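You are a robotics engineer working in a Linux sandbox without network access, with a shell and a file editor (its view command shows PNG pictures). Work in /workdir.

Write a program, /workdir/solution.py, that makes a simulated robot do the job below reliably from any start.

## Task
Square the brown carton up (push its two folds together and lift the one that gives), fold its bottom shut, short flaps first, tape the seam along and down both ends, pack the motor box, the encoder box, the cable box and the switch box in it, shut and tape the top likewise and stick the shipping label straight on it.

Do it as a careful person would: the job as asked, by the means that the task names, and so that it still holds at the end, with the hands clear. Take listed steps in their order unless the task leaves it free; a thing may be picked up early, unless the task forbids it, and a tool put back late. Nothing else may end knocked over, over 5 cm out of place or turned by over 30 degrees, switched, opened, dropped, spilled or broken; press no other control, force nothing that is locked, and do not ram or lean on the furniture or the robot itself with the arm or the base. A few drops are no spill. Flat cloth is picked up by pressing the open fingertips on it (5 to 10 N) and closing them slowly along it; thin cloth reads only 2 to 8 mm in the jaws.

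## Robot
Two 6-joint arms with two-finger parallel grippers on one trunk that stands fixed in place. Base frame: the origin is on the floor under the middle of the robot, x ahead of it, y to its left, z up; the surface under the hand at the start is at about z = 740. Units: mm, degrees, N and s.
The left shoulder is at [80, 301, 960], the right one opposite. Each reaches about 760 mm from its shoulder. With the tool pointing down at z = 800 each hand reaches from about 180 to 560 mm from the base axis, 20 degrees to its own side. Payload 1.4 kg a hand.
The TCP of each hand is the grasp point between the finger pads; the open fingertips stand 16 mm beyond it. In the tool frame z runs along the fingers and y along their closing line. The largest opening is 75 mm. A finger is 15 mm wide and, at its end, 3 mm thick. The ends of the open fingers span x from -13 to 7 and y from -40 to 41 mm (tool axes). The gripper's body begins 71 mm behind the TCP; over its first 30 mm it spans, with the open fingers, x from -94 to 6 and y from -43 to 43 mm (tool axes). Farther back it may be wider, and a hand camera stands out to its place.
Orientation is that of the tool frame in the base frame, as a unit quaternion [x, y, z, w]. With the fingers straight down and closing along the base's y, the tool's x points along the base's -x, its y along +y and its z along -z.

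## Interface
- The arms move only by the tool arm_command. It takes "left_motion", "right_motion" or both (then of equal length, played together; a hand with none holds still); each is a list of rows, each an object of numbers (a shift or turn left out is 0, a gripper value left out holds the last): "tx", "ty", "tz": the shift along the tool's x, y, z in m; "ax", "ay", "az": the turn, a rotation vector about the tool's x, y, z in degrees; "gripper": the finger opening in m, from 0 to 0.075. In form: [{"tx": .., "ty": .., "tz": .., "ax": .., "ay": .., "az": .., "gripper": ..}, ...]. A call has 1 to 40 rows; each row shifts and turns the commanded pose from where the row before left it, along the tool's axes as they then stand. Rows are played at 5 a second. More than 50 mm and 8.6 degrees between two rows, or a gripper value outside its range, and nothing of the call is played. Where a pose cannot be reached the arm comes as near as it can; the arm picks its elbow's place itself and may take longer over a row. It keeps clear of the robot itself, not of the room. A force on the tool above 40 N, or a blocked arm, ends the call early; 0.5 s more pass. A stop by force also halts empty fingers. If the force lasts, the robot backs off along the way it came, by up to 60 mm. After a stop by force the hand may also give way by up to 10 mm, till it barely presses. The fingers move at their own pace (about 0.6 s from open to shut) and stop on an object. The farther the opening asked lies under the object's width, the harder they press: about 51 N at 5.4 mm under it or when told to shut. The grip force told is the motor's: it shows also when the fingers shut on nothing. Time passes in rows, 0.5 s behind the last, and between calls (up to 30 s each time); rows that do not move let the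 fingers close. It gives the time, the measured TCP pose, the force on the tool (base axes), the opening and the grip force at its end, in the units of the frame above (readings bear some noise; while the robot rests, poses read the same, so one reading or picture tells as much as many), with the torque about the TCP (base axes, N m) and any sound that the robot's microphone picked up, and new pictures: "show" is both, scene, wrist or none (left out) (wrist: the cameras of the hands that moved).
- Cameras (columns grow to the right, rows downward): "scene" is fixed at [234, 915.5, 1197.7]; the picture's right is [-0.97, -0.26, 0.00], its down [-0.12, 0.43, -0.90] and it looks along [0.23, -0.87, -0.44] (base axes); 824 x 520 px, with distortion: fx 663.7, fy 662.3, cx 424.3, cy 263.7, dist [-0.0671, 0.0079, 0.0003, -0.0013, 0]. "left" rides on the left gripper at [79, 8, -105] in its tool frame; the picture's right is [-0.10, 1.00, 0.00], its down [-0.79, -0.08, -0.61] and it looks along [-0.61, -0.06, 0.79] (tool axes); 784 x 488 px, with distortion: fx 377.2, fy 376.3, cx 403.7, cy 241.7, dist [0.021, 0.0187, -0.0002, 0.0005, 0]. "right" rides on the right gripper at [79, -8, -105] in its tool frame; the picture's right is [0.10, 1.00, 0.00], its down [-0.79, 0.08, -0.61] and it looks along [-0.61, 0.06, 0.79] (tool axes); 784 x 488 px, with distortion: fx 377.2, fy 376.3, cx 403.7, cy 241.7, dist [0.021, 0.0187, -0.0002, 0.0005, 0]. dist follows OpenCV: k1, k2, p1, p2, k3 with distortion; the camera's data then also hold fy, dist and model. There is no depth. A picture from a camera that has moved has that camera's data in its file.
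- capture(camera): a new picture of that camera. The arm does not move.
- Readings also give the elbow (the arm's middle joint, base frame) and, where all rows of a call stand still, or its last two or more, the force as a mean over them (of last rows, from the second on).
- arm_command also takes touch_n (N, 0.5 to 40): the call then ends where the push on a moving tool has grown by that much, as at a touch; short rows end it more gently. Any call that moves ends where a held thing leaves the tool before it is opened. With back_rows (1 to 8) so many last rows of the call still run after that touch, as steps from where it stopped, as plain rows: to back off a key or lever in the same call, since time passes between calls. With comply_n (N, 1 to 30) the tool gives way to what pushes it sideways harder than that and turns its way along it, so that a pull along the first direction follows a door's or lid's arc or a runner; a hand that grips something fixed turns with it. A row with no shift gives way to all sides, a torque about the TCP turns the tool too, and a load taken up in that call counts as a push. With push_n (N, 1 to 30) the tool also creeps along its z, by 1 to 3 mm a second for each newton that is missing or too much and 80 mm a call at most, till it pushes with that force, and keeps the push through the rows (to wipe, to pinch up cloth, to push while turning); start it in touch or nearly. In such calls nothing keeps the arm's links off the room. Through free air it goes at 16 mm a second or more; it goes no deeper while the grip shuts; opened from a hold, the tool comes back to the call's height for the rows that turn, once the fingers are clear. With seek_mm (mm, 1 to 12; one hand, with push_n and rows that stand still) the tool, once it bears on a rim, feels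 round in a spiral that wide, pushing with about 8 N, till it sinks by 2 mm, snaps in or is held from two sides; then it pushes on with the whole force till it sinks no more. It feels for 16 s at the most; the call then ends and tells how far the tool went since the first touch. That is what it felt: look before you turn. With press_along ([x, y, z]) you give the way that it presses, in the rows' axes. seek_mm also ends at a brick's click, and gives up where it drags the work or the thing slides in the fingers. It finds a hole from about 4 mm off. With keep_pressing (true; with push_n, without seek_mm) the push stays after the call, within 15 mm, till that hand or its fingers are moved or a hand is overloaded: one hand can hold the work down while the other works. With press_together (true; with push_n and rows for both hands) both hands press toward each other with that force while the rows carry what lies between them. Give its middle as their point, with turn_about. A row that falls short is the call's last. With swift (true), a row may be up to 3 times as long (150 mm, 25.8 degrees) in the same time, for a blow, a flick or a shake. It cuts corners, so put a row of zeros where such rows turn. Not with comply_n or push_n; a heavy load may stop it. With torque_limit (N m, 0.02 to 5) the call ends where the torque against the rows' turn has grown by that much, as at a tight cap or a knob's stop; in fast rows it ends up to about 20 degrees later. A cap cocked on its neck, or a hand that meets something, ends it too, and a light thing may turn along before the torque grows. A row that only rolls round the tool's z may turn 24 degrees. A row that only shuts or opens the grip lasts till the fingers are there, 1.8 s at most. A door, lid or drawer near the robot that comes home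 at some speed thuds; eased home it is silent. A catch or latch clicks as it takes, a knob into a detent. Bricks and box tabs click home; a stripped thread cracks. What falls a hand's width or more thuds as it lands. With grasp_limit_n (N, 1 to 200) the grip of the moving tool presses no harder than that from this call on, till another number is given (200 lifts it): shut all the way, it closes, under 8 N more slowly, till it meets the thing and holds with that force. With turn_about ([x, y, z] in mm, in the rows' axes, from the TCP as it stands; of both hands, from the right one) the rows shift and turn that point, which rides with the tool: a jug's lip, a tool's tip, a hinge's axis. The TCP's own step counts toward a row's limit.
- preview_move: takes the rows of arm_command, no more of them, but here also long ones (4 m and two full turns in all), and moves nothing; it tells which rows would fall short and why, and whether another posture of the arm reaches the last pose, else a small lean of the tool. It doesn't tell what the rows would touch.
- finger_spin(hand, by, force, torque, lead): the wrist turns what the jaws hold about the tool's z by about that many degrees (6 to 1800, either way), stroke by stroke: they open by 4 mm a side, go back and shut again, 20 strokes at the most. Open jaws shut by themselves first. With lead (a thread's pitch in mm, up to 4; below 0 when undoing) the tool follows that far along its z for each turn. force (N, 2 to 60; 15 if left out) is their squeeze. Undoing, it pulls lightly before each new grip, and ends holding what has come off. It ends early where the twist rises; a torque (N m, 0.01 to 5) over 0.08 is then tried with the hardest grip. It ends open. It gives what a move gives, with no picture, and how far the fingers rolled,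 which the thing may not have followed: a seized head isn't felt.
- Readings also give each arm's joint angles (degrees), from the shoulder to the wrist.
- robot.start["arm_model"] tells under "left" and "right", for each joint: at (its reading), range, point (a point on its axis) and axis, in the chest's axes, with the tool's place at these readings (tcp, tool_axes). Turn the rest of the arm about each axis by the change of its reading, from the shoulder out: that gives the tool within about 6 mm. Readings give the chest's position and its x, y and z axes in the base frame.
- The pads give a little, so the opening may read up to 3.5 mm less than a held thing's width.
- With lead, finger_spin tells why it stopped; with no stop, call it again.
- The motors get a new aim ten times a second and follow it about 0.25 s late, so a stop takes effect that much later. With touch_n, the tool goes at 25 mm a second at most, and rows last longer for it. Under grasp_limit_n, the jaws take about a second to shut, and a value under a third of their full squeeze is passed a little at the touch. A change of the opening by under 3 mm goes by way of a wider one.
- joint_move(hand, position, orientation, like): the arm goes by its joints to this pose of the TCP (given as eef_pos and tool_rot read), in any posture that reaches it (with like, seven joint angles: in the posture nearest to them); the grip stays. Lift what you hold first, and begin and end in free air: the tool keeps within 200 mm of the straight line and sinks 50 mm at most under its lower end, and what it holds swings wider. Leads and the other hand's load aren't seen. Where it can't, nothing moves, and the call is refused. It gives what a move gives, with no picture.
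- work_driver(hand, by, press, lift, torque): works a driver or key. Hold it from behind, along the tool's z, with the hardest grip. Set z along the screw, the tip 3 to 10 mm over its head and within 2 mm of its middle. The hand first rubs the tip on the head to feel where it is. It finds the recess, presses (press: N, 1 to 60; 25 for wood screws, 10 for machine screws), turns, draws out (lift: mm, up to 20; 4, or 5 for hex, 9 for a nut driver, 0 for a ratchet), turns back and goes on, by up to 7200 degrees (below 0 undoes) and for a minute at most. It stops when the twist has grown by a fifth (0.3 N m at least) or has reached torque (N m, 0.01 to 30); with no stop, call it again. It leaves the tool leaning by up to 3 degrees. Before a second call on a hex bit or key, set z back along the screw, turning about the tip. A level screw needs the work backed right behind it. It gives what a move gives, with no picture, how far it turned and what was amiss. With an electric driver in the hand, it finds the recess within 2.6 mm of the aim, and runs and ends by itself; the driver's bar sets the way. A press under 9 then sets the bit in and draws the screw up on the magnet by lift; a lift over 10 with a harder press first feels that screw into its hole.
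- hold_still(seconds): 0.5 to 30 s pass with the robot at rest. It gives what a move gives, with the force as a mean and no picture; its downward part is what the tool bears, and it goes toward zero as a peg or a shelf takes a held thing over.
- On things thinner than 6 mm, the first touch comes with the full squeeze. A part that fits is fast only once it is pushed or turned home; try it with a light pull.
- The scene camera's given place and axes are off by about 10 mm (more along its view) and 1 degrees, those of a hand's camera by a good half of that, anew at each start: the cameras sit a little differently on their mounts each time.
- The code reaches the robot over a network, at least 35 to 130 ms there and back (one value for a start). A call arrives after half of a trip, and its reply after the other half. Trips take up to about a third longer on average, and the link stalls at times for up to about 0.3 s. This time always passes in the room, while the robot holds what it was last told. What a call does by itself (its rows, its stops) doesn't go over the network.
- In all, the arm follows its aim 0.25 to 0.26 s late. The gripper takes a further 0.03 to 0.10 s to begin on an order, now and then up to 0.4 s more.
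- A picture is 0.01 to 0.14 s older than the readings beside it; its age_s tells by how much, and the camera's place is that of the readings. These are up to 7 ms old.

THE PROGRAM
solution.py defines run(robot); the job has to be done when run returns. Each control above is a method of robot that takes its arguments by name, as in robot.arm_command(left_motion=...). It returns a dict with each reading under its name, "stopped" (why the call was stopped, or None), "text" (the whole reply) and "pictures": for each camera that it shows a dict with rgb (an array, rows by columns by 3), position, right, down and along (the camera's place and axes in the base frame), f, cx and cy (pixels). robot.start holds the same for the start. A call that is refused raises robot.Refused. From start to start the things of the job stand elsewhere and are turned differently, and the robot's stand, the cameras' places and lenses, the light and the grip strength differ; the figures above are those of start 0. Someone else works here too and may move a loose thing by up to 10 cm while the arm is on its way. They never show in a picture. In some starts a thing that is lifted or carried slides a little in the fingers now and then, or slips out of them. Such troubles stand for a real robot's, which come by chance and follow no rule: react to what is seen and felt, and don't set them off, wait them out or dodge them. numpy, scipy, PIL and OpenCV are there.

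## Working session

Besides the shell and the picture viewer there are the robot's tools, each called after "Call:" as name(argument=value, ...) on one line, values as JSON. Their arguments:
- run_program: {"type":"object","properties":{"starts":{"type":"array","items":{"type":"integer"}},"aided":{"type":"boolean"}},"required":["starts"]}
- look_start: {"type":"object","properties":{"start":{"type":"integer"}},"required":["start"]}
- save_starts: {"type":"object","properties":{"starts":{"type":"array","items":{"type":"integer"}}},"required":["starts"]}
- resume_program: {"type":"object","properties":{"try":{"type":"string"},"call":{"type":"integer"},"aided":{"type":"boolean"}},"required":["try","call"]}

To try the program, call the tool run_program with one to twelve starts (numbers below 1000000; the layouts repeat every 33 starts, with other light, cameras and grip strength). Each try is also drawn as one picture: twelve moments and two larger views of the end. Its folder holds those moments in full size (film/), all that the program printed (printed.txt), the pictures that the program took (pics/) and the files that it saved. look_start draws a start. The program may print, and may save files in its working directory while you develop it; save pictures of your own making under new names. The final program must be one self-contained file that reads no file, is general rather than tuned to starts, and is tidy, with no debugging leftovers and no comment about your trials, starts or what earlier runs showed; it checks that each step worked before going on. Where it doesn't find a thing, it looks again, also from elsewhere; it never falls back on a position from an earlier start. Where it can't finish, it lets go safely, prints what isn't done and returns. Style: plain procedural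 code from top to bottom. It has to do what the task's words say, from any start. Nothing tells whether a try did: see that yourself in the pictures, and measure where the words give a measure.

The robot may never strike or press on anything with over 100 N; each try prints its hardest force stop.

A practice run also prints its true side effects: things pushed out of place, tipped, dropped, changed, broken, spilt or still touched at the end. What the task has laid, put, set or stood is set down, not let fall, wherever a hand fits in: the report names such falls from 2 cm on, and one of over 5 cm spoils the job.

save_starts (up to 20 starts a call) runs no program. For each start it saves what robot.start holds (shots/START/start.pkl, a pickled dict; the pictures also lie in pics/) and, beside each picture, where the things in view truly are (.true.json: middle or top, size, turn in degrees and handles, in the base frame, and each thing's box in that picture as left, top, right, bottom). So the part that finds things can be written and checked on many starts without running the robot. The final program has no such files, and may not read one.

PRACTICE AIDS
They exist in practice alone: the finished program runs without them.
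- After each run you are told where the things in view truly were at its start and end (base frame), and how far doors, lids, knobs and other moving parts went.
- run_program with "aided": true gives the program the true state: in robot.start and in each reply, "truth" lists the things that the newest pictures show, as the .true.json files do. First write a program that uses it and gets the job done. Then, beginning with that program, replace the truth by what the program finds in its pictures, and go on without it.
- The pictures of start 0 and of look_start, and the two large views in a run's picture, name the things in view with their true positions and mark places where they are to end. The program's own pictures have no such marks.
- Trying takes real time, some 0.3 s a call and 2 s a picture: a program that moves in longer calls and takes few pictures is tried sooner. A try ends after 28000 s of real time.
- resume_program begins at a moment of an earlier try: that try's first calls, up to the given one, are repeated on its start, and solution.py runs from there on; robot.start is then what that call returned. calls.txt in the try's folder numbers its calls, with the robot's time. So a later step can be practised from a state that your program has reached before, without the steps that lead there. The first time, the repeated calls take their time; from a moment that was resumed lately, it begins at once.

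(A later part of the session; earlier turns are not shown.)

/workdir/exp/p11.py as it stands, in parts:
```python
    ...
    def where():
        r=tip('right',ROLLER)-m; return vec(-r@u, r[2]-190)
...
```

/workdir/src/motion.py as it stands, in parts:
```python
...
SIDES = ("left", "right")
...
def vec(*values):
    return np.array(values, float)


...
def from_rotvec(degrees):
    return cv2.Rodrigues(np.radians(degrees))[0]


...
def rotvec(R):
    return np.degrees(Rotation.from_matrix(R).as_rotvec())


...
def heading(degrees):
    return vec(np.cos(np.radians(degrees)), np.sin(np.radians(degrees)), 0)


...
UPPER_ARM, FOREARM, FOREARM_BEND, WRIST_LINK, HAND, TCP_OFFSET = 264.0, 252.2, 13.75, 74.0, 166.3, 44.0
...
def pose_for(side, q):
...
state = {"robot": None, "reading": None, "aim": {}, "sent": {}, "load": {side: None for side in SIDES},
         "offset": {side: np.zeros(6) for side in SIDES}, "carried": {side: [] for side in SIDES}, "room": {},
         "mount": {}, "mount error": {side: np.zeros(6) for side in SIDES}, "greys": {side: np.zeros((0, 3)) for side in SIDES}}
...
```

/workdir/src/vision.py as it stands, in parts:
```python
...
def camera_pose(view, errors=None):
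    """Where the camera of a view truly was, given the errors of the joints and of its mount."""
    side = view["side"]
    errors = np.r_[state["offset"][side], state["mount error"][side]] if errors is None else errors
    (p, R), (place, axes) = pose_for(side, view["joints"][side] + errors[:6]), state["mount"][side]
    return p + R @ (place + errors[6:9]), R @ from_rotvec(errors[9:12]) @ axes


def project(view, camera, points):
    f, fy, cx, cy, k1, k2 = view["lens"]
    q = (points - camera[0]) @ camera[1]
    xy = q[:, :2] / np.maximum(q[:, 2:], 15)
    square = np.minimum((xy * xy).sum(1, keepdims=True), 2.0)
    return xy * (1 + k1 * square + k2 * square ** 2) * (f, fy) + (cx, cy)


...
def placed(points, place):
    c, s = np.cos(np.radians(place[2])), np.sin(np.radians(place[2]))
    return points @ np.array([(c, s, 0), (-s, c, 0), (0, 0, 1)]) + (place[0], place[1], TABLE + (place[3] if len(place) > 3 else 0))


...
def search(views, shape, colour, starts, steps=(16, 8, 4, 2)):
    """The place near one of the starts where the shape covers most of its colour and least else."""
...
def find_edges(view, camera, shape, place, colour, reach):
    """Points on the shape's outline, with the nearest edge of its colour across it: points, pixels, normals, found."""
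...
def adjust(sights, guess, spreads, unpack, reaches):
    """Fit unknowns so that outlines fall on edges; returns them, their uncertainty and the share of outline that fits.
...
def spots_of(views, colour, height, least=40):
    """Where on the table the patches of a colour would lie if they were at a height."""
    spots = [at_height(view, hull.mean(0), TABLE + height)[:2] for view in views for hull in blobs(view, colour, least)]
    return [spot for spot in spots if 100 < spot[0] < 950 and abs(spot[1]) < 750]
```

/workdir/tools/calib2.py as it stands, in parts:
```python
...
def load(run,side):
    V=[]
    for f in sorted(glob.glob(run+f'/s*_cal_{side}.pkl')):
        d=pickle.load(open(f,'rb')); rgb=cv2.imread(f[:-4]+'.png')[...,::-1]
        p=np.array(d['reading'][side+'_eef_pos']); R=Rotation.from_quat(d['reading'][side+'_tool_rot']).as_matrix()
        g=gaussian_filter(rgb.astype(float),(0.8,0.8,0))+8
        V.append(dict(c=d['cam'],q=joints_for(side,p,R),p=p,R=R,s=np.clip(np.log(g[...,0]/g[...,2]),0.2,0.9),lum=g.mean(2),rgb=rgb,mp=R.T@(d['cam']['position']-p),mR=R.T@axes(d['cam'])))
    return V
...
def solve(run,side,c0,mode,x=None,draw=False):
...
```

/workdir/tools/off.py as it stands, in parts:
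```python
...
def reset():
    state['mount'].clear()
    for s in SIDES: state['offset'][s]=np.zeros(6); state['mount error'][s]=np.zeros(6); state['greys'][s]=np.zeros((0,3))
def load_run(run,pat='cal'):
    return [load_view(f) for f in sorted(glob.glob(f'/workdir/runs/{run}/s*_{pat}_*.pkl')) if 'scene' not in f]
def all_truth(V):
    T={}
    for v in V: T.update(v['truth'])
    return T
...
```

View /tmp/a.png

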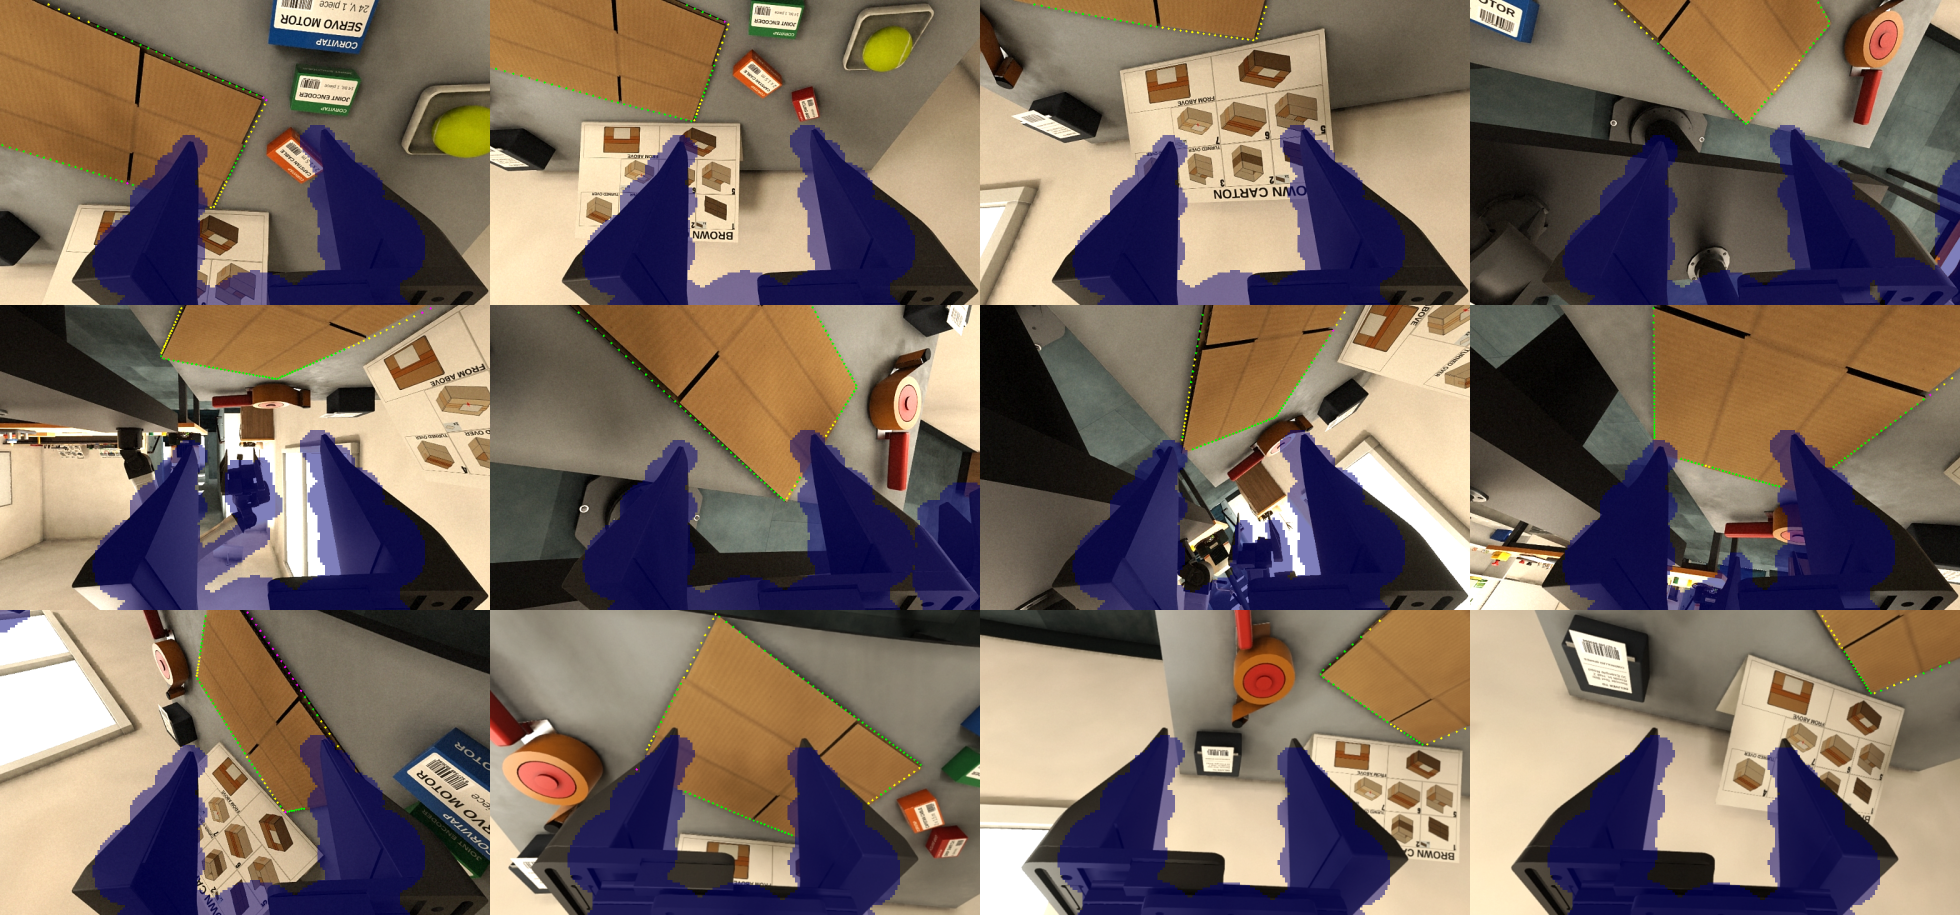

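```bash
cd /workdir; cat > /tmp/c3.py <<'E'
exec(open('/workdir/tools/off.py').read())
FLAT=[np.array([(u,v,z) for u,z in ((-206,0),(-206,8),(-35,14),(35,0),(206,6),(206,14)) for v in (-136,136)],float)]
D={}
for s in (4,8,0,6):
    reset(); V=load_run(f'082_start{s}'); T=all_truth(V); c=T['brown carton']; true=vec(*(vec(*c['centre'])+85*heading(c['yaw']))[:2],c['yaw'])
    p=search(V[::3],FLAT,'card',[(x,y,a) for x,y in spots_of(V[::3],'card',8,4000) for a in range(-170,0,20)])
    def unpack(x): return [(camera_pose(v,x[3:15] if v['side']=='left' else x[15:27]),x[:3]) for v in V]
    x,sd,fit=adjust([(v,FLAT,'card') for v in V],np.r_[p,np.zeros(24)],np.r_[40,40,20,([2]*6+[4]*3+[.6]*3)*2],unpack,(40,30,20,12,8,5)); print(s,true,x[:3],round(fit,2),'\n  L',x[3:15],'\n  R',x[15:])
    E=[find_edges(v,c,FLAT,pl,'card',7) for v,(c,pl) in zip(V,unpack(x))]
    for v in V:
        for k in ('masks','rgb',('card','layer')): v.pop(k)
    D[s]=(V,E,x,true,dict(state['mount']))
pickle.dump(D,open('/tmp/cal.pkl','wb'))
E
python3 /tmp/c3.py
cat > /tmp/c4.py <<'E'
exec(open('/workdir/tools/off.py').read())
D=pickle.load(open('/tmp/cal.pkl','rb'))
def torque(q):
    # gravity torque by numeric derivative of the potential
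    def U(q):
        a=np.radians(q); z1=UPPER_ARM*np.cos(a[1]); z2=z1+FOREARM*np.cos(a[1]+a[2]-np.radians(FOREARM_BEND)); z3=z2+WRIST_LINK*np.cos(a[1]+a[2]+a[3])
        p,R=pose_for('right',q); hand=(p+R@vec(-36,0,-95))[2]-960
        return 9.81e-3*(1.0*z1/2+1.0*(z1+z2)/2+0.4*(z2+z3)/2+0.9*hand)
    return np.array([(U(q+0.01*e)-U(q))/np.radians(0.01) for e in np.eye(6)])
def deform(P,h):
    P=P.copy(); side=np.abs(P[:,1])>135.9; top=P[:,2]>np.interp(P[:,0],(-206,206),(4,9))
    P[:,0]+=np.where(P[:,0]<-205.9,np.where(top,h[0],h[1]),0)+np.where(P[:,0]>205.9,np.where(top,h[2],h[3]),0)
    P[:,1]+=side*np.sign(P[:,1])*np.where(top,h[4],h[5]); P[:,2]+=top*h[6]; return P
def run_fit(s,mode,h0=None):
    V,E,x0,true,state['mount']=D[s]
    for i,v in enumerate(V):
        v['tq']=torque(v['joints'][v['side']]); v['dir']=np.sign(v['joints'][v['side']]-V[i-2]['joints'][v['side']]) if i>1 else np.zeros(6)
    def res(x):
        o=[]
        for v,(P,px,n,ok) in zip(V,E):
            k=v['side']=='right'; e=x[3+12*k:15+12*k].copy(); z=x[35+24*k:59+24*k]
            if 'g' in mode: e[:6]-=z[:6]*v['tq']
            if 'b' in mode: e[:6]-=z[6:12]*np.tanh(v['tq']/0.05)
            if 'd' in mode: e[:6]-=z[12:18]*v['dir']
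            if 's' in mode: e[:6]+=z[18:24]*(v['joints'][v['side']]-vec(0,0,110,55,0,0))/100
            o.append(((project(v,camera_pose(v,e),placed(deform(P[ok],x[27:34]),x[:3]))-px[ok])*n[ok]).sum(1)+x[34])
        return np.concatenate(o)
    sig=np.r_[40,40,20,([2]*6+[4]*3+[.6]*3)*2,[3]*7,1,([.1,.2,.2,1.5,1.5,1.5]+[.7]*6+[.5]*6+[1]*6)*2]; x=np.r_[x0,np.zeros(56)]; g=np.r_[x0[:3],np.zeros(80)]
    for it in range(3):
        r=res(x); J=np.column_stack([(res(x+.01*e)-r)/.01 for e in np.eye(len(x))])
        for _ in range(3):
            w=1/(1+r**2)/3; d=np.linalg.solve(J.T@(w[:,None]*J)+np.diag(sig**-2.),J.T@(w*r)+(x-g)/sig**2); x=x-d; r=r-J@d
    r=res(x); np.set_printoptions(precision=2)
    print(s,mode,'med %.2f cost %.3f'%(np.median(abs(r)),np.log1p(r*r).mean()),'err',x[:3]-true,'shape',x[27:35])
    for k in (0,1): print('     ',x[3+12*k:15+12*k].round(1),*[x[35+24*k+6*i:41+24*k+6*i] for i,m in enumerate('gbds') if m in mode])
for s in D:
    for mode in ('','g','b','d','s'): run_fit(s,mode)
E
python3 /tmp/c4.py
```

```text
4 [430.  20. -90.] [436.   29.9 -89.2] 0.8 
  L [ 1.4  0.8 -0.5 -0.7 -0.6  1.6  0.5 -3.4 -1.8 -0.4 -0.8  0.3] 
  R [-0.3  0.3 -0.1 -2.6  3.  -2.3  6.4  0.9  1.6 -0.5 -0.8 -0.3]
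8 [430. -30. -90.] [422.2 -28.1 -89.8] 0.88 
  L [ 0.4  0.4 -0.   1.3  0.1 -1.2  5.5 -1.1 -6.8  0.5  0.1 -0. ] 
  R [  0.3  -0.    0.3   1.   -0.5  -1.7   5.3   2.3 -10.5   0.1  -0.8  -0.3]
0 [ 440.4   65.3 -117. ] [ 439.8   64.3 -116.6] 0.85 
  L [ 1.8  0.8 -0.1  0.5 -4.7  0.3  9.2 -1.1 -0.5 -0.  -0.5  0.1] 
  R [-0.6 -0.1  0.4  0.1  0.5 -1.8  2.7 -2.4 -4.2 -0.9 -0.2 -0.1]
6 [494.1 -31.8 -94. ] [480.5 -29.4 -93.7] 0.86 
  L [  0.8   0.1   1.    2.9  -0.2   0.9   1.8   2.  -12.3   0.4  -0.6  -0. ] 
  R [ 0.  -0.2  0.8  2.2  0.4 -3.1 10.6 -7.2 -9.5  0.1 -0.7  0. ]
4  med 0.88 cost 0.898 err [2.92 7.87 0.82] shape [ 0.92 -0.97 -4.35  0.36 -0.81 -0.78 -1.86 -1.59]
      [ 1.2  1.3 -0.4 -0.9 -0.6  1.8 -3.  -3.  -0.4 -0.5 -0.4  0.3]
      [-0.3  0.6  0.1 -2.9  2.9 -2.4  2.2  2.3  3.3 -0.4 -0.4 -0.3]
4 g med 0.63 cost 0.699 err [-1.51  6.43  0.81] shape [ 1.36  0.11 -6.31 -0.98 -1.46 -1.94 -4.34 -1.22]
      [ 0.9 -1.   0.8 -1.6 -0.6  1.7 -5.7 -2.5  3.3 -0.3 -0.3  0.3] [0.   0.16 0.1  0.65 0.55 1.92]
      [-0.2 -1.4  1.5 -3.2  3.  -2.3  0.6  1.9  6.1 -0.5 -0.3 -0.3] [ 0.    0.15 -0.01  0.8   0.9   0.25]
4 b med 0.88 cost 0.888 err [2.57 7.01 0.78] shape [ 0.54 -1.17 -3.94  0.38 -0.56 -0.85 -1.5  -1.65]
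      [ 1.1  1.  -0.2 -1.  -0.5  1.8 -2.6 -2.2  0.1 -0.4 -0.5  0.3] [ 0.    0.12 -0.03 -0.02 -0.01  0.51]
      [-0.3  0.5  0.2 -2.8  2.9 -2.4  2.7  2.3  2.9 -0.4 -0.4 -0.3] [ 0.    0.06  0.02 -0.04  0.04  0.05]
4 d med 0.77 cost 0.814 err [1.94 6.36 0.79] shape [ 1.83 -0.47 -5.3  -1.16 -1.26 -2.63 -1.81 -0.81]
      [ 1.2  0.4  0.4 -1.2 -0.7  1.9 -4.8 -2.2  1.8 -0.4 -0.4  0.3] [ 0.05 -0.19  0.02  0.04 -0.03  0.2 ]
      [-0.4  0.1  0.6 -2.9  2.9 -2.4  1.9  2.3  4.  -0.4 -0.4 -0.3] [-0.04 -0.14 -0.02 -0.05 -0.01  0.2 ]
4 s med 0.68 cost 0.763 err [-1.47  3.72  0.59] shape [ 1.79 -0.1  -5.87 -1.36 -1.2  -2.66 -0.54 -1.84]
      [ 0.7 -0.1  0.8 -1.1 -0.7  1.9 -5.8 -1.1  3.9 -0.2 -0.3  0.2] [-0.37  0.01 -1.23 -1.91 -0.4  -0.31]
      [-0.5 -0.7  1.7 -3.2  3.  -2.4  1.   2.3  3.7 -0.4 -0.4 -0.3] [-0.03  0.37 -0.71 -0.68 -0.48  0.03]
8  med 0.88 cost 0.825 err [-10.14   0.37   0.08] shape [-1.17 -1.99 -1.94 -1.26  0.58 -0.43 -0.77 -1.46]
      [ 0.2  0.6 -0.1  1.4  0.2 -1.2  2.1 -0.7 -5.8  0.5  0.5 -0.1]
      [  0.3   0.    0.6   0.8  -0.5  -1.6   2.3   3.6 -10.6   0.2  -0.4  -0.3]
8 g med 0.77 cost 0.754 err [-11.51   0.27   0.09] shape [-0.67 -1.67 -1.96 -1.98  0.6  -0.72 -3.3  -1.32]
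      [ 0.1 -0.2 -0.7  1.4  0.2 -1.2  1.3 -0.4 -3.   0.5  0.5 -0.1] [0.   0.06 0.22 0.19 0.53 1.29]
      [ 0.3 -0.8  1.6  0.6 -0.5 -1.5  0.7  4.1 -8.5  0.2 -0.3 -0.3] [ 0.    0.08 -0.1   0.7   0.42  0.17]
8 b med 0.79 cost 0.789 err [-9.19  1.48  0.14] shape [-1.58 -2.17 -2.34 -0.9   0.66  0.4  -2.71 -1.23]
      [ 0.4  0.4  0.1  1.3  0.2 -1.2  2.5 -0.7 -5.1  0.5  0.4 -0.1] [0.   0.05 0.01 0.08 0.07 0.33]
      [ 0.4  0.1  0.6  0.6 -0.5 -1.6  2.1  3.7 -9.4  0.2 -0.4 -0.3] [0.   0.01 0.07 0.13 0.   0.1 ]
8 d med 0.78 cost 0.794 err [-9.63  1.78  0.26] shape [-1.82 -1.92 -1.57 -0.71  0.93 -0.29 -2.05 -1.17]
      [ 0.4  0.3  0.5  1.   0.2 -1.1  2.4 -1.  -6.3  0.4  0.4 -0. ] [-0.02 -0.06  0.02 -0.04 -0.03  0.05]
      [  0.4   0.3   0.4   0.7  -0.5  -1.7   2.4   4.  -10.6   0.3  -0.5  -0.4] [ 0.12  0.06  0.03 -0.01  0.05  0.15]
8 s med 0.78 cost 0.793 err [-10.71   0.51   0.03] shape [-0.29 -0.95 -2.33 -2.02  0.17 -1.31 -0.29 -1.45]
      [ 0.2  0.3 -0.3  2.   0.1 -1.   1.  -0.2 -2.8  0.6  0.5 -0.1] [-0.29  0.22 -0.29 -0.89 -0.49 -0.16]
      [  0.4  -0.    0.8   0.6  -0.4  -1.6   1.5   4.1 -10.1   0.3  -0.4  -0.3] [-0.39 -0.18 -0.29 -0.12 -0.05  0.04]
0  med 0.91 cost 0.922 err [-4.13 -4.41  0.43] shape [ 0.24 -0.41 -0.85 -2.86  1.05  0.43  0.86 -1.89]
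      [ 1.4  0.6  0.1  0.5 -4.7  0.1  6.8 -1.7  0.8 -0.1 -0.2  0.1]
      [-0.5  0.   0.4  0.3  0.4 -1.8  0.6 -1.9 -3.2 -0.8 -0.  -0.1]
0 g med 0.73 cost 0.801 err [-7.69 -5.58  0.45] shape [ 1.32 -0.27 -2.23 -3.11  0.11 -0.78 -2.4  -1.48]
      [ 1.2 -0.2  1.5  0.2 -4.7  0.1  4.6 -2.2  3.9 -0.2  0.   0.1] [ 0.    0.07 -0.15  0.51  0.42  1.82]
      [-0.5 -1.6  1.  -0.   0.5 -1.7  0.1 -1.9  0.4 -0.9 -0.1 -0.1] [0.   0.14 0.09 0.63 1.02 1.3 ]
0 b med 0.82 cost 0.898 err [-4.22 -5.26  0.45] shape [ 0.75  0.32 -1.3  -3.4   0.78  0.26  0.62 -1.61]
      [ 1.3  0.4  0.1  0.6 -4.6  0.   7.1 -1.8  2.1 -0.1 -0.2  0.1] [ 0.    0.05  0.01  0.06 -0.01  0.37]
      [-0.6  0.   0.4  0.2  0.4 -1.9  1.9 -2.1 -2.5 -0.9 -0.2 -0.1] [ 0.    0.    0.05 -0.03  0.05  0.32]
0 d med 0.71 cost 0.789 err [-2.64 -6.87  0.13] shape [ 0.38  1.21 -1.32 -4.32  0.48 -0.4   2.78 -1.55]
      [ 1.2  0.7 -0.3  0.5 -4.7  0.1  5.8 -1.5  1.4 -0.  -0.1  0.1] [ 0.17  0.13  0.07 -0.01 -0.1   0.21]
      [-0.9 -0.4  1.   0.   0.4 -1.9  0.7 -2.4 -5.6 -0.8 -0.  -0.1] [-0.05 -0.18  0.02 -0.04 -0.12  0.21]
0 s med 0.76 cost 0.792 err [-8.04 -6.26  0.24] shape [ 2.04  1.65 -2.73 -4.61 -0.34 -1.39  1.79 -1.95]
      [ 1.   0.3  0.9 -0.1 -4.8  0.2  6.1 -1.9  1.1 -0.1 -0.2  0.1] [-0.45 -0.13 -0.42  0.03 -0.04 -0.14]
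      [-0.4 -0.8  2.3 -0.9  0.6 -1.6 -0.6 -1.1 -4.1 -0.8 -0.1 -0.1] [-0.4  -0.62 -1.73 -1.21 -0.29 -0.04]
6  med 0.75 cost 0.773 err [-17.57   2.15   0.39] shape [-0.47  1.09 -0.95 -1.48 -0.32 -0.35 -1.01 -1.44]
      [  0.6   0.6   0.7   3.1  -0.2   0.7  -1.5   0.9 -13.4   0.3  -0.2   0. ]
      [ 0.3  0.1  0.7  2.3  0.3 -2.9  7.  -5.9 -9.3  0.3 -0.3  0. ]
6 g med 0.61 cost 0.683 err [-19.6    5.16   0.63] shape [ 0.45  1.79 -1.75 -2.04 -0.92 -0.79 -4.34 -1.22]
      [ 0.8 -0.7  1.2  3.  -0.2  0.7 -3.7  0.7 -9.8  0.3 -0.   0. ] [0.   0.08 0.06 0.48 0.77 1.76]
      [ 0.6 -0.1  0.9  2.6  0.4 -2.8  5.5 -5.6 -4.4  0.3 -0.1  0. ] [ 0.    0.03 -0.14  0.75  0.83 -0.96]
6 b med 0.71 cost 0.716 err [-16.82   3.5    0.43] shape [-0.63  1.5  -1.39 -1.97 -0.72  0.24 -1.55 -1.49]
      [  0.7   0.5   0.7   3.1  -0.1   0.8  -1.6   1.5 -12.1   0.4  -0.3  -0. ] [0.   0.06 0.08 0.06 0.05 0.48]
      [ 0.5  0.2  0.2  2.4  0.3 -2.8  7.5 -5.8 -6.5  0.3 -0.4  0. ] [0.   0.03 0.03 0.18 0.08 0.02]
6 d med 0.70 cost 0.721 err [-16.33   1.5    0.36] shape [-0.03  0.76 -1.36 -2.13 -0.05 -0.84 -0.27 -1.32]
      [  0.5   0.9   0.4   3.   -0.2   0.7  -0.8   0.9 -13.7   0.3  -0.2   0. ] [ 0.15  0.06 -0.02 -0.04 -0.08  0.02]
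      [ 0.1  0.4  0.1  2.6  0.3 -2.9  8.1 -6.3 -8.4  0.2 -0.4  0. ] [0.03 0.08 0.   0.02 0.09 0.18]
6 s med 0.72 cost 0.712 err [-20.14   1.81   0.27] shape [ 0.08  1.94 -1.57 -2.35 -0.27 -1.9  -1.38 -1.38]
      [  0.4   0.7   0.8   3.   -0.2   0.9  -2.1   1.3 -12.7   0.3  -0.2   0. ] [-0.4   0.14  0.01  0.   -0.13 -0.12]
      [  0.4   0.2   1.3   1.6   0.3  -2.6   7.   -5.2 -10.6   0.3  -0.3  -0. ] [ 0.05 -1.11 -0.8   0.22  0.18  0.29]
```

```bash
cd /workdir; cat > /tmp/c5.py <<'E'
exec(open('/tmp/c4.py').read().split('def run_fit')[0])
def run_fit(s,mode):
    V,E,x0,true,state['mount']=D[s]
    for i,v in enumerate(V):
        v['tq']=torque(v['joints'][v['side']]); v['dir']=np.sign(v['joints'][v['side']]-V[i-2]['joints'][v['side']]) if i>1 else np.zeros(6)
    def tcp(v,x):
        k=v['side']=='right'; e=x[3+12*k:15+12*k].copy(); z=x[35+24*k:59+24*k]; side=v['side']
        if 'g' in mode: e[:6]-=z[:6]*v['tq']
        if 'b' in mode: e[:6]-=z[6:12]*np.tanh(v['tq']/0.05)
        if 'd' in mode: e[:6]-=z[12:18]*v['dir']
        p,R=pose_for(side,v['joints'][side]+e[:6])
        if 'r' in mode: p=pose_for(side,v['joints'][side]+e[:6]-x[3+12*k:9+12*k])[0]
        p=p+z[18:21]
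        return p,R,e
    def res(x):
        o=[]
        for v,(P,px,n,ok) in zip(V,E):
            p,R,e=tcp(v,x); pl,ax=state['mount'][v['side']]; cam=(p+R@(pl+e[6:9]),R@from_rotvec(e[9:12])@ax)
            o.append(((project(v,cam,placed(deform(P[ok],x[27:34]),x[:3]))-px[ok])*n[ok]).sum(1)+x[34])
        return np.concatenate(o)
    sig=np.r_[.4,.4,.3,([2]*6+[7]*3+[.6]*3)*2,[3]*7,1,([.1,.2,.2,1.5,1.5,1.5]+[.7]*6+[.5]*6+[15]*6)*2]; x=np.r_[x0,np.zeros(56)]; g=np.r_[true,np.zeros(80)]
    for it in range(4):
        r=res(x); J=np.column_stack([(res(x+.01*e)-r)/.01 for e in np.eye(len(x))])
        for _ in range(4):
            w=1/(1+r**2)/3 if it else np.ones(len(r))/30; d=np.linalg.solve(J.T@(w[:,None]*J)+np.diag(sig**-2.),J.T@(w*r)+(x-g)/sig**2); x=x-d; r=r-J@d
    r=res(x); np.set_printoptions(precision=2)
    print(s,mode,'med %.2f cost %.3f'%(np.median(abs(r)),np.log1p(r*r).mean()),'shape',x[27:35].round(1))
    for k in (0,1): print('     ',x[3+12*k:15+12*k].round(1),'base',x[53+24*k:56+24*k].round(1),*[x[35+24*k+6*i:41+24*k+6*i] for i,m in enumerate('gbd') if m in mode],'tcp0',(tcp(V[k],x)[0]-pose_for(SIDES[k],V[k]['joints'][SIDES[k]])[0]).round())
for s in D:
    for mode in ('','r','g','gd'): run_fit(s,mode)
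E
python3 /tmp/c5.py
```

```text
4  med 0.78 cost 0.814 shape [-2.1 -2.3 -2.6  1.8  0.8 -1.2 -2.9 -0.6]
      [-0.2  0.9 -0.1 -1.2 -0.7  1.7 -3.  -2.5  0.6 -0.3 -0.4  0.2] base [0.9 6.8 2.4] tcp0 [ 7. 10. -3.]
      [-0.7  0.   0.4 -2.9  3.  -2.2  3.2  1.6  3.1 -0.5 -0.4 -0.2] base [-7.  -7.8 -0.3] tcp0 [-2.  2. -2.]
4 r med 1.16 cost 1.121 shape [-1.4 -2.4 -2.   3.   2.5 -1.  -0.4 -2.4]
      [ 0.2 -0.3 -0.3 -0.3 -0.7  1.7 -7.9  1.9  3.8 -0.1  0.1  0.1] base [1.1 2.8 2. ] tcp0 [1. 3. 2.]
      [-1.2 -1.1 -1.1 -1.1  3.6 -2.5 -2.5 -3.7  1.9 -0.8  0.1 -0.2] base [-2.7 -4.1 -1.8] tcp0 [-3. -4. -2.]
4 g med 0.62 cost 0.689 shape [ 0.1  1.2 -6.  -0.7 -0.9 -1.8 -4.3 -1.1]
      [ 0.1 -0.8  1.  -1.9 -0.6  1.8 -5.7 -2.1  4.5 -0.3 -0.2  0.2] base [4.3 0.3 4. ] [0.   0.15 0.1  0.78 0.79 1.6 ] tcp0 [ 6.  2. -4.]
      [-0.8 -1.4  1.2 -3.   3.  -2.3  0.9  1.7  5.5 -0.5 -0.3 -0.2] base [-3.3 -2.6 -1.5] [0.   0.13 0.01 0.67 0.68 0.45] tcp0 [-0.  4. -4.]
4 gd med 0.57 cost 0.630 shape [-0.6  0.6 -4.7 -1.4  0.1 -0.4 -5.2 -1.5]
      [ 0.2 -1.4  0.5 -2.  -0.7  1.8 -5.  -2.5  4.3 -0.3 -0.2  0.2] base [ 3.9 -0.2  5.3] [0.   0.28 0.22 0.97 1.24 1.44] [ 0.17  0.36 -0.   -0.02  0.09 -0.04] tcp0 [ 6.  2. -6.]
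      [-0.9 -2.1  1.8 -3.5  3.1 -2.3  0.9  2.3  4.9 -0.5 -0.2 -0.2] base [-3.2 -3.5 -0.2] [0.   0.21 0.03 0.9  1.37 0.93] [ 0.12  0.18 -0.   -0.03 -0.07  0.02] tcp0 [-0.  3. -4.]
8  med 0.82 cost 0.786 shape [-1.9 -1.4 -3.3  0.4  0.5 -0.5 -3.1 -1.2]
      [-0.1  0.7 -0.2  1.5  0.1 -1.1  1.9  0.5 -5.2  0.6  0.5 -0.1] base [11.2  2.8 -1.8] tcp0 [ 6.  3. -3.]
      [  0.4   0.    0.1   1.3  -0.5  -1.6   2.3   4.9 -10.3   0.3  -0.5  -0.2] base [10.1  0.2 -4.9] tcp0 [ 6. -5. -5.]
8 r med 1.04 cost 0.991 shape [-1.7 -2.2 -2.3  1.2  0.4 -1.2 -4.4 -0. ]
      [-0.   0.7  0.7  0.7 -0.1 -1.   2.9 -1.1 -3.5  0.7  0.5 -0.1] base [ 7.1  6.4 -1.9] tcp0 [ 7.  6. -2.]
      [  0.6   0.6   0.6   0.6  -0.4  -1.5   4.5   4.6 -10.    0.4  -0.6  -0.2] base [ 7.1 -3.1 -3.6] tcp0 [ 7. -3. -4.]
8 g med 0.68 cost 0.708 shape [-0.5  1.  -4.9 -1.7 -0.5 -1.2 -4.7 -1. ]
      [ 0.2 -0.7  0.5  0.7  0.1 -1.   0.2 -0.7 -3.3  0.5  0.6 -0.1] base [13.9 -1.8  1.3] [0.   0.12 0.18 0.46 0.71 1.26] tcp0 [ 6.  0. -2.]
      [  0.2  -1.1   1.1   1.   -0.5  -1.7   0.4   5.1 -10.6   0.3  -0.4  -0.2] base [12.5  3.4 -7.5] [ 0.    0.1  -0.04  0.35 -0.09  0.9 ] tcp0 [ 7. -4. -8.]
8 gd med 0.61 cost 0.651 shape [-1.3  0.2 -4.5 -0.8  0.  -0.3 -5.4 -1.1]
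      [ 0.3 -1.1  0.   0.5  0.1 -1.   0.9 -1.1 -3.9  0.5  0.6 -0.1] base [13.3 -2.2  2. ] [0.   0.22 0.31 0.53 1.22 1.15] [ 0.11  0.29 -0.02 -0.05 -0.05  0.03] tcp0 [ 5.  0. -3.]
      [  0.2  -1.    1.    0.9  -0.5  -1.7   1.2   5.1 -10.7   0.3  -0.5  -0.2] base [11.7  3.1 -6.7] [ 0.    0.13 -0.04  0.43 -0.04  0.82] [ 0.1   0.15  0.04 -0.    0.08  0.01] tcp0 [ 7. -4. -9.]
0  med 0.78 cost 0.808 shape [-0.5 -1.7 -0.3 -0.2  1.4  0.3 -2.9 -1. ]
      [ 0.6  0.6 -0.1  0.6 -4.8  0.1  5.7 -1.8  1.7 -0.1 -0.   0. ] base [ 7.1 12.1 -2.1] tcp0 [ 6.  1. -4.]
      [-0.4 -0.   0.   0.5  0.5 -1.3  0.6 -2.3 -3.9 -0.9  0.1 -0.1] base [ 1.4 -1.9 -2.9] tcp0 [ 1. -5. -2.]
0 r med 0.96 cost 1.034 shape [-0.1 -0.8 -1.7 -0.8  1.1  0.5 -1.6 -0.4]
      [ 2.3  0.5  0.5  0.5 -5.8  1.3  3.  -0.9  0.7  0.   0.4  0.1] base [ 1.6  8.  -0.8] tcp0 [ 2.  8. -1.]
      [-0.1  0.2  0.2  0.2  0.7 -1.4  2.2 -2.5 -3.5 -0.8 -0.1 -0.1] base [ 2.2 -4.3 -1. ] tcp0 [ 2. -4. -1.]
0 g med 0.68 cost 0.752 shape [ 0.9 -0.7 -1.2 -1.7  0.5 -0.9 -2.5 -0.7]
      [ 0.6  0.4  0.8  0.4 -4.7  0.1  5.9 -2.2  3.4 -0.1 -0.1  0. ] base [ 7.6 11.3 -0.3] [ 0.    0.02 -0.14  0.37 -0.01  1.49] tcp0 [ 6.  0. -3.]
      [-0.5 -1.4  1.3 -0.2  0.6 -1.4 -0.  -1.6 -3.4 -0.8  0.  -0.1] base [ 3.8  1.1 -1.2] [0.   0.11 0.05 0.29 0.34 1.23] tcp0 [ 2. -5. -3.]
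0 gd med 0.58 cost 0.659 shape [-0.4 -1.5 -0.9 -0.1  0.9  0.5 -1.9 -1.5]
      [ 0.8  0.2 -0.8  0.7 -4.7  0.1  4.4 -1.6  2.6 -0.1  0.1  0. ] base [ 5.3 10.8 -2. ] [0.   0.09 0.1  0.11 0.4  0.97] [ 0.21  0.29  0.02  0.02 -0.01  0.22] tcp0 [ 5.  1. -3.]
      [-0.5 -2.   1.3 -0.4  0.7 -1.4 -0.5 -1.3 -3.2 -0.8  0.2 -0.1] base [ 3.4  0.3 -0.2] [0.   0.15 0.08 0.59 0.96 0.54] [ 0.07  0.13  0.02 -0.01 -0.15  0.04] tcp0 [ 1. -5. -2.]
6  med 0.64 cost 0.691 shape [-0.2  1.2 -0.9 -1.8  0.2 -1.3 -3.2 -1.2]
      [  0.    0.8   0.5   3.2  -0.1   0.6  -1.5   1.  -13.9   0.3  -0.2   0. ] base [21.7  1.1 -1.8] tcp0 [11. -9. -5.]
      [ 0.3 -0.2 -0.4  3.5  0.3 -2.5  6.9 -5.7 -8.7  0.3 -0.3 -0.1] base [18.1 -2.3 -8.4] tcp0 [  7. -12.  -3.]
6 r med 1.46 cost 1.387 shape [ 1.3 -2.5 -0.   1.2 -1.6 -0.6 -2.2 -0.7]
      [  0.2   1.7   1.7   1.7  -0.6   0.9   1.   -0.8 -11.2   0.3  -0.1   0.1] base [10.8 10.2 -1.9] tcp0 [11. 10. -2.]
      [ 0.   1.3  1.3  1.3  0.6 -3.1 12.5 -7.1 -7.8  0.3 -0.9 -0.2] base [10.6 -5.4 -3.3] tcp0 [11. -5. -3.]
6 g med 0.60 cost 0.645 shape [ 1.2  2.8 -2.7 -3.2 -1.7 -1.6 -4.5 -0.9]
      [ 0.2 -0.7  1.3  2.9 -0.2  0.7 -3.9  0.9 -9.6  0.3 -0.   0. ] base [23.8 -1.9  0.6] [0.   0.1  0.05 0.54 0.86 1.74] tcp0 [ 10. -15.  -3.]
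      [ 0.3 -0.5  0.1  3.4  0.3 -2.5  6.1 -6.2 -8.2  0.2 -0.3 -0.1] base [ 19.4  -1.1 -10.3] [ 0.    0.04 -0.07  0.25 -0.07  0.75] tcp0 [  8. -11.  -6.]
6 gd med 0.52 cost 0.560 shape [ 1.   1.3 -2.3 -2.4 -0.4 -1.3 -3.7 -1.1]
      [  0.2  -0.7   0.6   2.9  -0.3   0.8  -2.5   0.4 -10.3   0.3  -0.1   0.1] base [21.8 -0.9  0.2] [0.   0.18 0.11 0.65 1.31 1.58] [ 0.26  0.31 -0.02 -0.02 -0.1   0.05] tcp0 [ 10. -12.  -3.]
      [ 0.2 -0.6  0.1  3.7  0.3 -2.6  6.3 -6.5 -8.5  0.2 -0.4 -0.1] base [ 18.1  -1.1 -11.5] [ 0.    0.03 -0.14  0.3  -0.2   0.76] [0.07 0.02 0.05 0.07 0.04 0.12] tcp0 [  7. -11.  -5.]
```

```bash
cd /workdir; python3 - <<'E'
s=open('/tmp/c5.py').read()
s=s.replace("    def tcp(v,x):","""    for v in V:
        sd=v['side']; r=pickle.load(open(v['file'],'rb'))['reading']; q=v['joints'][sd]; p0,R0=pose_for(sd,q); F=np.array(r[sd+'_wrist_force']); M=np.array(r[sd+'_moment'])
        v['tw']=-np.array([((p-p0)@F/1000+np.radians(rotvec(R@R0.T))@M)/np.radians(.01) for p,R in (pose_for(sd,q+.01*e) for e in np.eye(6))])
    if mode=='gw': print('tw rms',np.sqrt(np.mean([v['tw']**2 for v in V],0)).round(2),'corr',np.mean([v['tw']*v['dir'] for v in V],0).round(2),'tq',np.std([v['tq'] for v in V],0).round(2))
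    def tcp(v,x):""")
s=s.replace("        p,R=pose_for(side,v['joints'][side]+e[:6])","        if 'w' in mode: e[:6]-=z[6:12]*v['tw']\n        if 'u' in mode: e[:6]-=z[:6]*(v['tq']+v['tw'])\n        p,R=pose_for(side,v['joints'][side]+e[:6])")
s=s.replace("for i,m in enumerate('gbd') if m in mode","for i,m in enumerate(('gu','bw','d')) if set(m)&set(mode)").replace("('','r','g','gd')","('gw','u','ud')").replace("[.1,.2,.2,1.5,1.5,1.5]","[.2,.2,.2,1.5,1.5,1.5]")
open('/tmp/c5.py','w').write(s)
E
python3 /tmp/c5.py
```

```text
tw rms [0.3 0.4 0.9 0.6 0.1 0.1] corr [ 0.1 -0.1  0.6 -0.2 -0.   0. ] tq [0.  2.9 0.5 0.4 0.2 0. ]
4 gw med 0.60 cost 0.662 shape [-0.1  0.6 -5.8 -0.3 -0.8 -1.6 -5.1 -0.8]
      [ 0.1 -1.   0.7 -1.9 -0.6  1.8 -5.4 -2.2  4.6 -0.3 -0.2  0.2] base [4.1 0.6 4.8] [0.   0.14 0.18 0.7  1.04 1.33] [ 0.25  0.25 -0.03 -0.12  0.34  0.47] tcp0 [ 6.  2. -3.]
      [-0.8 -1.3  1.4 -3.2  3.  -2.3  0.9  1.4  5.3 -0.6 -0.3 -0.2] base [-3.9 -3.6 -1.8] [ 0.    0.12 -0.04  0.73  0.55  0.38] [-0.05 -0.25  0.12  0.    0.23  0.41] tcp0 [-1.  4. -4.]
4 u med 0.66 cost 0.723 shape [ 0.2 -0.  -5.1  0.2 -1.  -2.2 -3.5 -0.4]
      [ 0.  -0.2  1.1 -1.8 -0.7  1.9 -4.3 -1.9  2.1 -0.3 -0.4  0.2] base [3.2 3.  1.7] [ 0.04  0.05 -0.    0.17  0.25  1.52] tcp0 [ 7.  5. -5.]
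      [-0.8 -1.   1.4 -3.1  3.  -2.4  1.6  1.2  4.3 -0.6 -0.4 -0.2] base [-5.  -5.5 -3.1] [-0.13  0.08 -0.09  0.38  0.    0.94] tcp0 [-1.  2. -4.]
4 ud med 0.64 cost 0.679 shape [ 0.6 -0.5 -4.4 -1.1 -0.4 -2.2 -2.8 -0.5]
      [-0.  -0.  -0.6 -1.1 -0.8  1.8 -3.7 -1.2  4.6 -0.2 -0.4  0.2] base [1.3 4.5 2. ] [-0.02  0.05  0.15  0.04  0.55  2.3 ] [ 0.16  0.08 -0.06  0.06  0.04 -0.05] tcp0 [ 6.  8. -1.]
      [-0.8 -1.5  2.1 -3.4  3.2 -2.4  1.5  1.9  4.  -0.5 -0.3 -0.2] base [-4.  -7.1 -1.8] [-0.26  0.09 -0.13  0.46  0.57  1.3 ] [ 0.07 -0.01 -0.01 -0.02 -0.09 -0.06] tcp0 [-1.  0. -3.]
tw rms [0.35 0.25 0.73 0.49 0.17 0.09] corr [ 0.16 -0.09  0.27 -0.18 -0.08  0.03] tq [0.   2.81 0.47 0.42 0.25 0.03]
8 gw med 0.61 cost 0.661 shape [-0.3  1.1 -5.2 -2.  -0.8 -0.6 -5.3 -0.8]
      [ 0.3 -0.9  1.   0.5  0.2 -1.  -0.2 -0.8 -3.1  0.5  0.6 -0.1] base [12.6 -2.4  1.1] [0.   0.12 0.13 0.61 1.02 0.83] [ 0.01 -0.29  0.24 -0.4   0.81 -0.11] tcp0 [ 4.  0. -3.]
      [  0.3  -1.    1.3   1.1  -0.5  -1.6   1.1   5.6 -12.1   0.4  -0.4  -0.2] base [12.8  3.5 -9.5] [ 0.    0.09 -0.12  0.45 -0.26  1.13] [-0.22 -0.39  0.26 -0.26  0.14  0.11] tcp0 [  7.  -3. -10.]
8 u med 0.73 cost 0.743 shape [-0.6  0.7 -5.1 -1.4 -0.4 -1.3 -3.7 -1.1]
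      [ 0.1 -0.6  1.   1.   0.1 -1.   0.3 -0.9 -5.4  0.5  0.6 -0.1] base [14.3 -0.8 -2.3] [0.01 0.07 0.02 0.05 0.51 0.64] tcp0 [ 5.  1. -5.]
      [  0.3  -0.8   0.4   1.2  -0.5  -1.6   1.    5.3 -10.    0.3  -0.5  -0.2] base [12.5  2.3 -7.4] [ 0.08  0.06  0.04  0.01  0.03 -0.32] tcp0 [ 6. -4. -7.]
8 ud med 0.72 cost 0.712 shape [-1.4  0.8 -5.  -0.8 -0.5 -0.7 -5.3 -0.5]
      [ 0.1 -0.5  1.4  0.7  0.1 -1.   0.8 -0.9 -6.3  0.5  0.5 -0.1] base [13.2 -0.2 -3.5] [-0.26  0.09 -0.06  0.23  0.28  1.86] [ 0.11  0.05  0.06 -0.03 -0.07 -0.05] tcp0 [ 5.  1. -7.]
      [  0.2  -0.4   0.4   1.3  -0.5  -1.7   2.    5.2 -11.3   0.3  -0.5  -0.2] base [10.6  2.2 -8.5] [ 0.05  0.05 -0.03  0.06 -0.24  0.08] [0.14 0.07 0.05 0.01 0.04 0.13] tcp0 [ 6. -4. -8.]
tw rms [0.33 0.32 0.83 0.53 0.12 0.08] corr [ 0.12 -0.13  0.57 -0.1  -0.05  0.01] tq [0.   2.85 0.47 0.43 0.25 0.03]
0 gw med 0.62 cost 0.701 shape [ 0.8 -1.1 -2.  -0.3  0.4 -0.5 -3.  -1.2]
      [ 0.6  0.2  0.7  0.3 -4.8  0.   5.  -2.9  4.3 -0.2  0.   0.1] base [ 9.1 10.6 -0.1] [ 0.    0.06 -0.08  0.49  0.36  1.44] [ 0.16 -0.27  0.07 -0.1   0.07 -0.25] tcp0 [ 7. -0. -3.]
      [-0.4 -2.2  2.1 -0.6  0.7 -1.4 -1.1 -1.4 -5.6 -0.8  0.3 -0.1] base [ 6.8  1.9 -2.3] [0.   0.16 0.03 0.57 0.42 1.48] [ 0.29 -0.1   0.08 -0.32  0.56 -0.35] tcp0 [ 3. -4. -5.]
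0 u med 0.69 cost 0.750 shape [ 0.4 -1.5 -1.5  0.1  0.5 -0.6 -2.4 -1.2]
      [ 0.7  0.6  0.3  0.6 -4.8  0.1  5.3 -2.4  2.  -0.2  0.   0.1] base [ 8.5 11.  -2.5] [ 0.18  0.01 -0.08  0.1   0.1  -0.04] tcp0 [ 7.  1. -5.]
      [-0.5 -1.4  1.2  0.4  0.6 -1.4 -1.7 -1.4 -7.3 -0.8  0.3 -0.1] base [ 4.6  1.8 -7.1] [ 0.3   0.08 -0.01 -0.03 -0.15  0.58] tcp0 [ 2. -4. -6.]
0 ud med 0.59 cost 0.671 shape [-0.2 -1.3 -1.5  0.8  0.3  0.1 -1.3 -1.3]
      [ 0.8  0.4 -0.5  0.9 -4.8  0.2  4.4 -1.3  1.8 -0.   0.   0. ] base [ 5.2 10.8 -4.3] [-0.13  0.05  0.    0.    0.13  0.6 ] [ 0.23  0.23  0.04  0.03 -0.02  0.2 ] tcp0 [ 5.  1. -4.]
      [-0.7 -1.   0.9  0.9  0.7 -1.5 -1.3 -1.5 -8.2 -0.7  0.3 -0.1] base [  2.3   1.8 -11.2] [ 0.17 -0.01 -0.1  -0.1  -0.19 -0.53] [ 0.06 -0.29  0.06  0.05 -0.16  0.26] tcp0 [ 0. -5. -6.]
tw rms [0.33 0.36 0.86 0.59 0.12 0.09] corr [ 0.09 -0.13  0.44 -0.12 -0.03  0.02] tq [0.   2.81 0.47 0.42 0.25 0.03]
6 gw med 0.53 cost 0.582 shape [ 1.6  2.3 -2.5 -2.8 -0.8 -1.5 -3.2 -1.6]
      [  0.3  -0.9   2.    2.6  -0.2   0.8  -3.6   0.7 -10.5   0.2   0.1   0.1] base [24.8 -3.4  2.5] [ 0.    0.14 -0.01  0.81  1.1   1.97] [ 0.27  0.13 -0.14 -0.02  0.   -0.2 ] tcp0 [ 11. -16.  -2.]
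      [ 0.3 -1.1  0.7  3.2  0.3 -2.5  5.3 -5.7 -8.3  0.3 -0.3 -0.1] base [ 20.9  -0.6 -10.9] [ 0.    0.07 -0.07  0.21 -0.21  0.57] [ 0.04 -0.46  0.24 -0.33 -0.51 -0.11] tcp0 [  8. -11.  -7.]
6 u med 0.62 cost 0.648 shape [ 1.   2.5 -2.  -2.6 -0.6 -2.3 -2.4 -1.2]
      [  0.1  -0.4   1.4   3.1  -0.2   0.8  -2.3   1.  -14.3   0.3  -0.2   0.1] base [25.2 -1.5 -3.8] [-0.06  0.07 -0.02 -0.03  0.04  0.01] tcp0 [ 12. -14.  -7.]
      [ 0.3 -0.8 -0.2  3.5  0.3 -2.5  6.2 -5.6 -9.1  0.3 -0.4 -0.1] base [ 20.   -1.8 -11.2] [ 0.04  0.03  0.03 -0.18 -0.43  0.33] tcp0 [  8. -12.  -5.]
6 ud med 0.56 cost 0.569 shape [ 1.   1.3 -2.2 -2.1 -0.5 -1.2 -2.2 -1.1]
      [  0.1  -0.4   1.    3.4  -0.3   0.8  -2.6   1.  -13.3   0.4  -0.2   0.1] base [22.   0.5 -5.7] [-0.46  0.09 -0.04  0.03  0.42  0.73] [ 0.33  0.13  0.03 -0.   -0.05  0.1 ] tcp0 [ 10. -12.  -7.]
      [  0.2  -0.8  -0.4   3.7   0.3  -2.6   7.1  -6.  -10.3   0.3  -0.4  -0.1] base [ 18.2  -0.9 -12.8] [ 0.06  0.05  0.02 -0.11 -0.49 -0.22] [0.04 0.07 0.03 0.04 0.03 0.19] tcp0 [  7. -11.  -6.]
```

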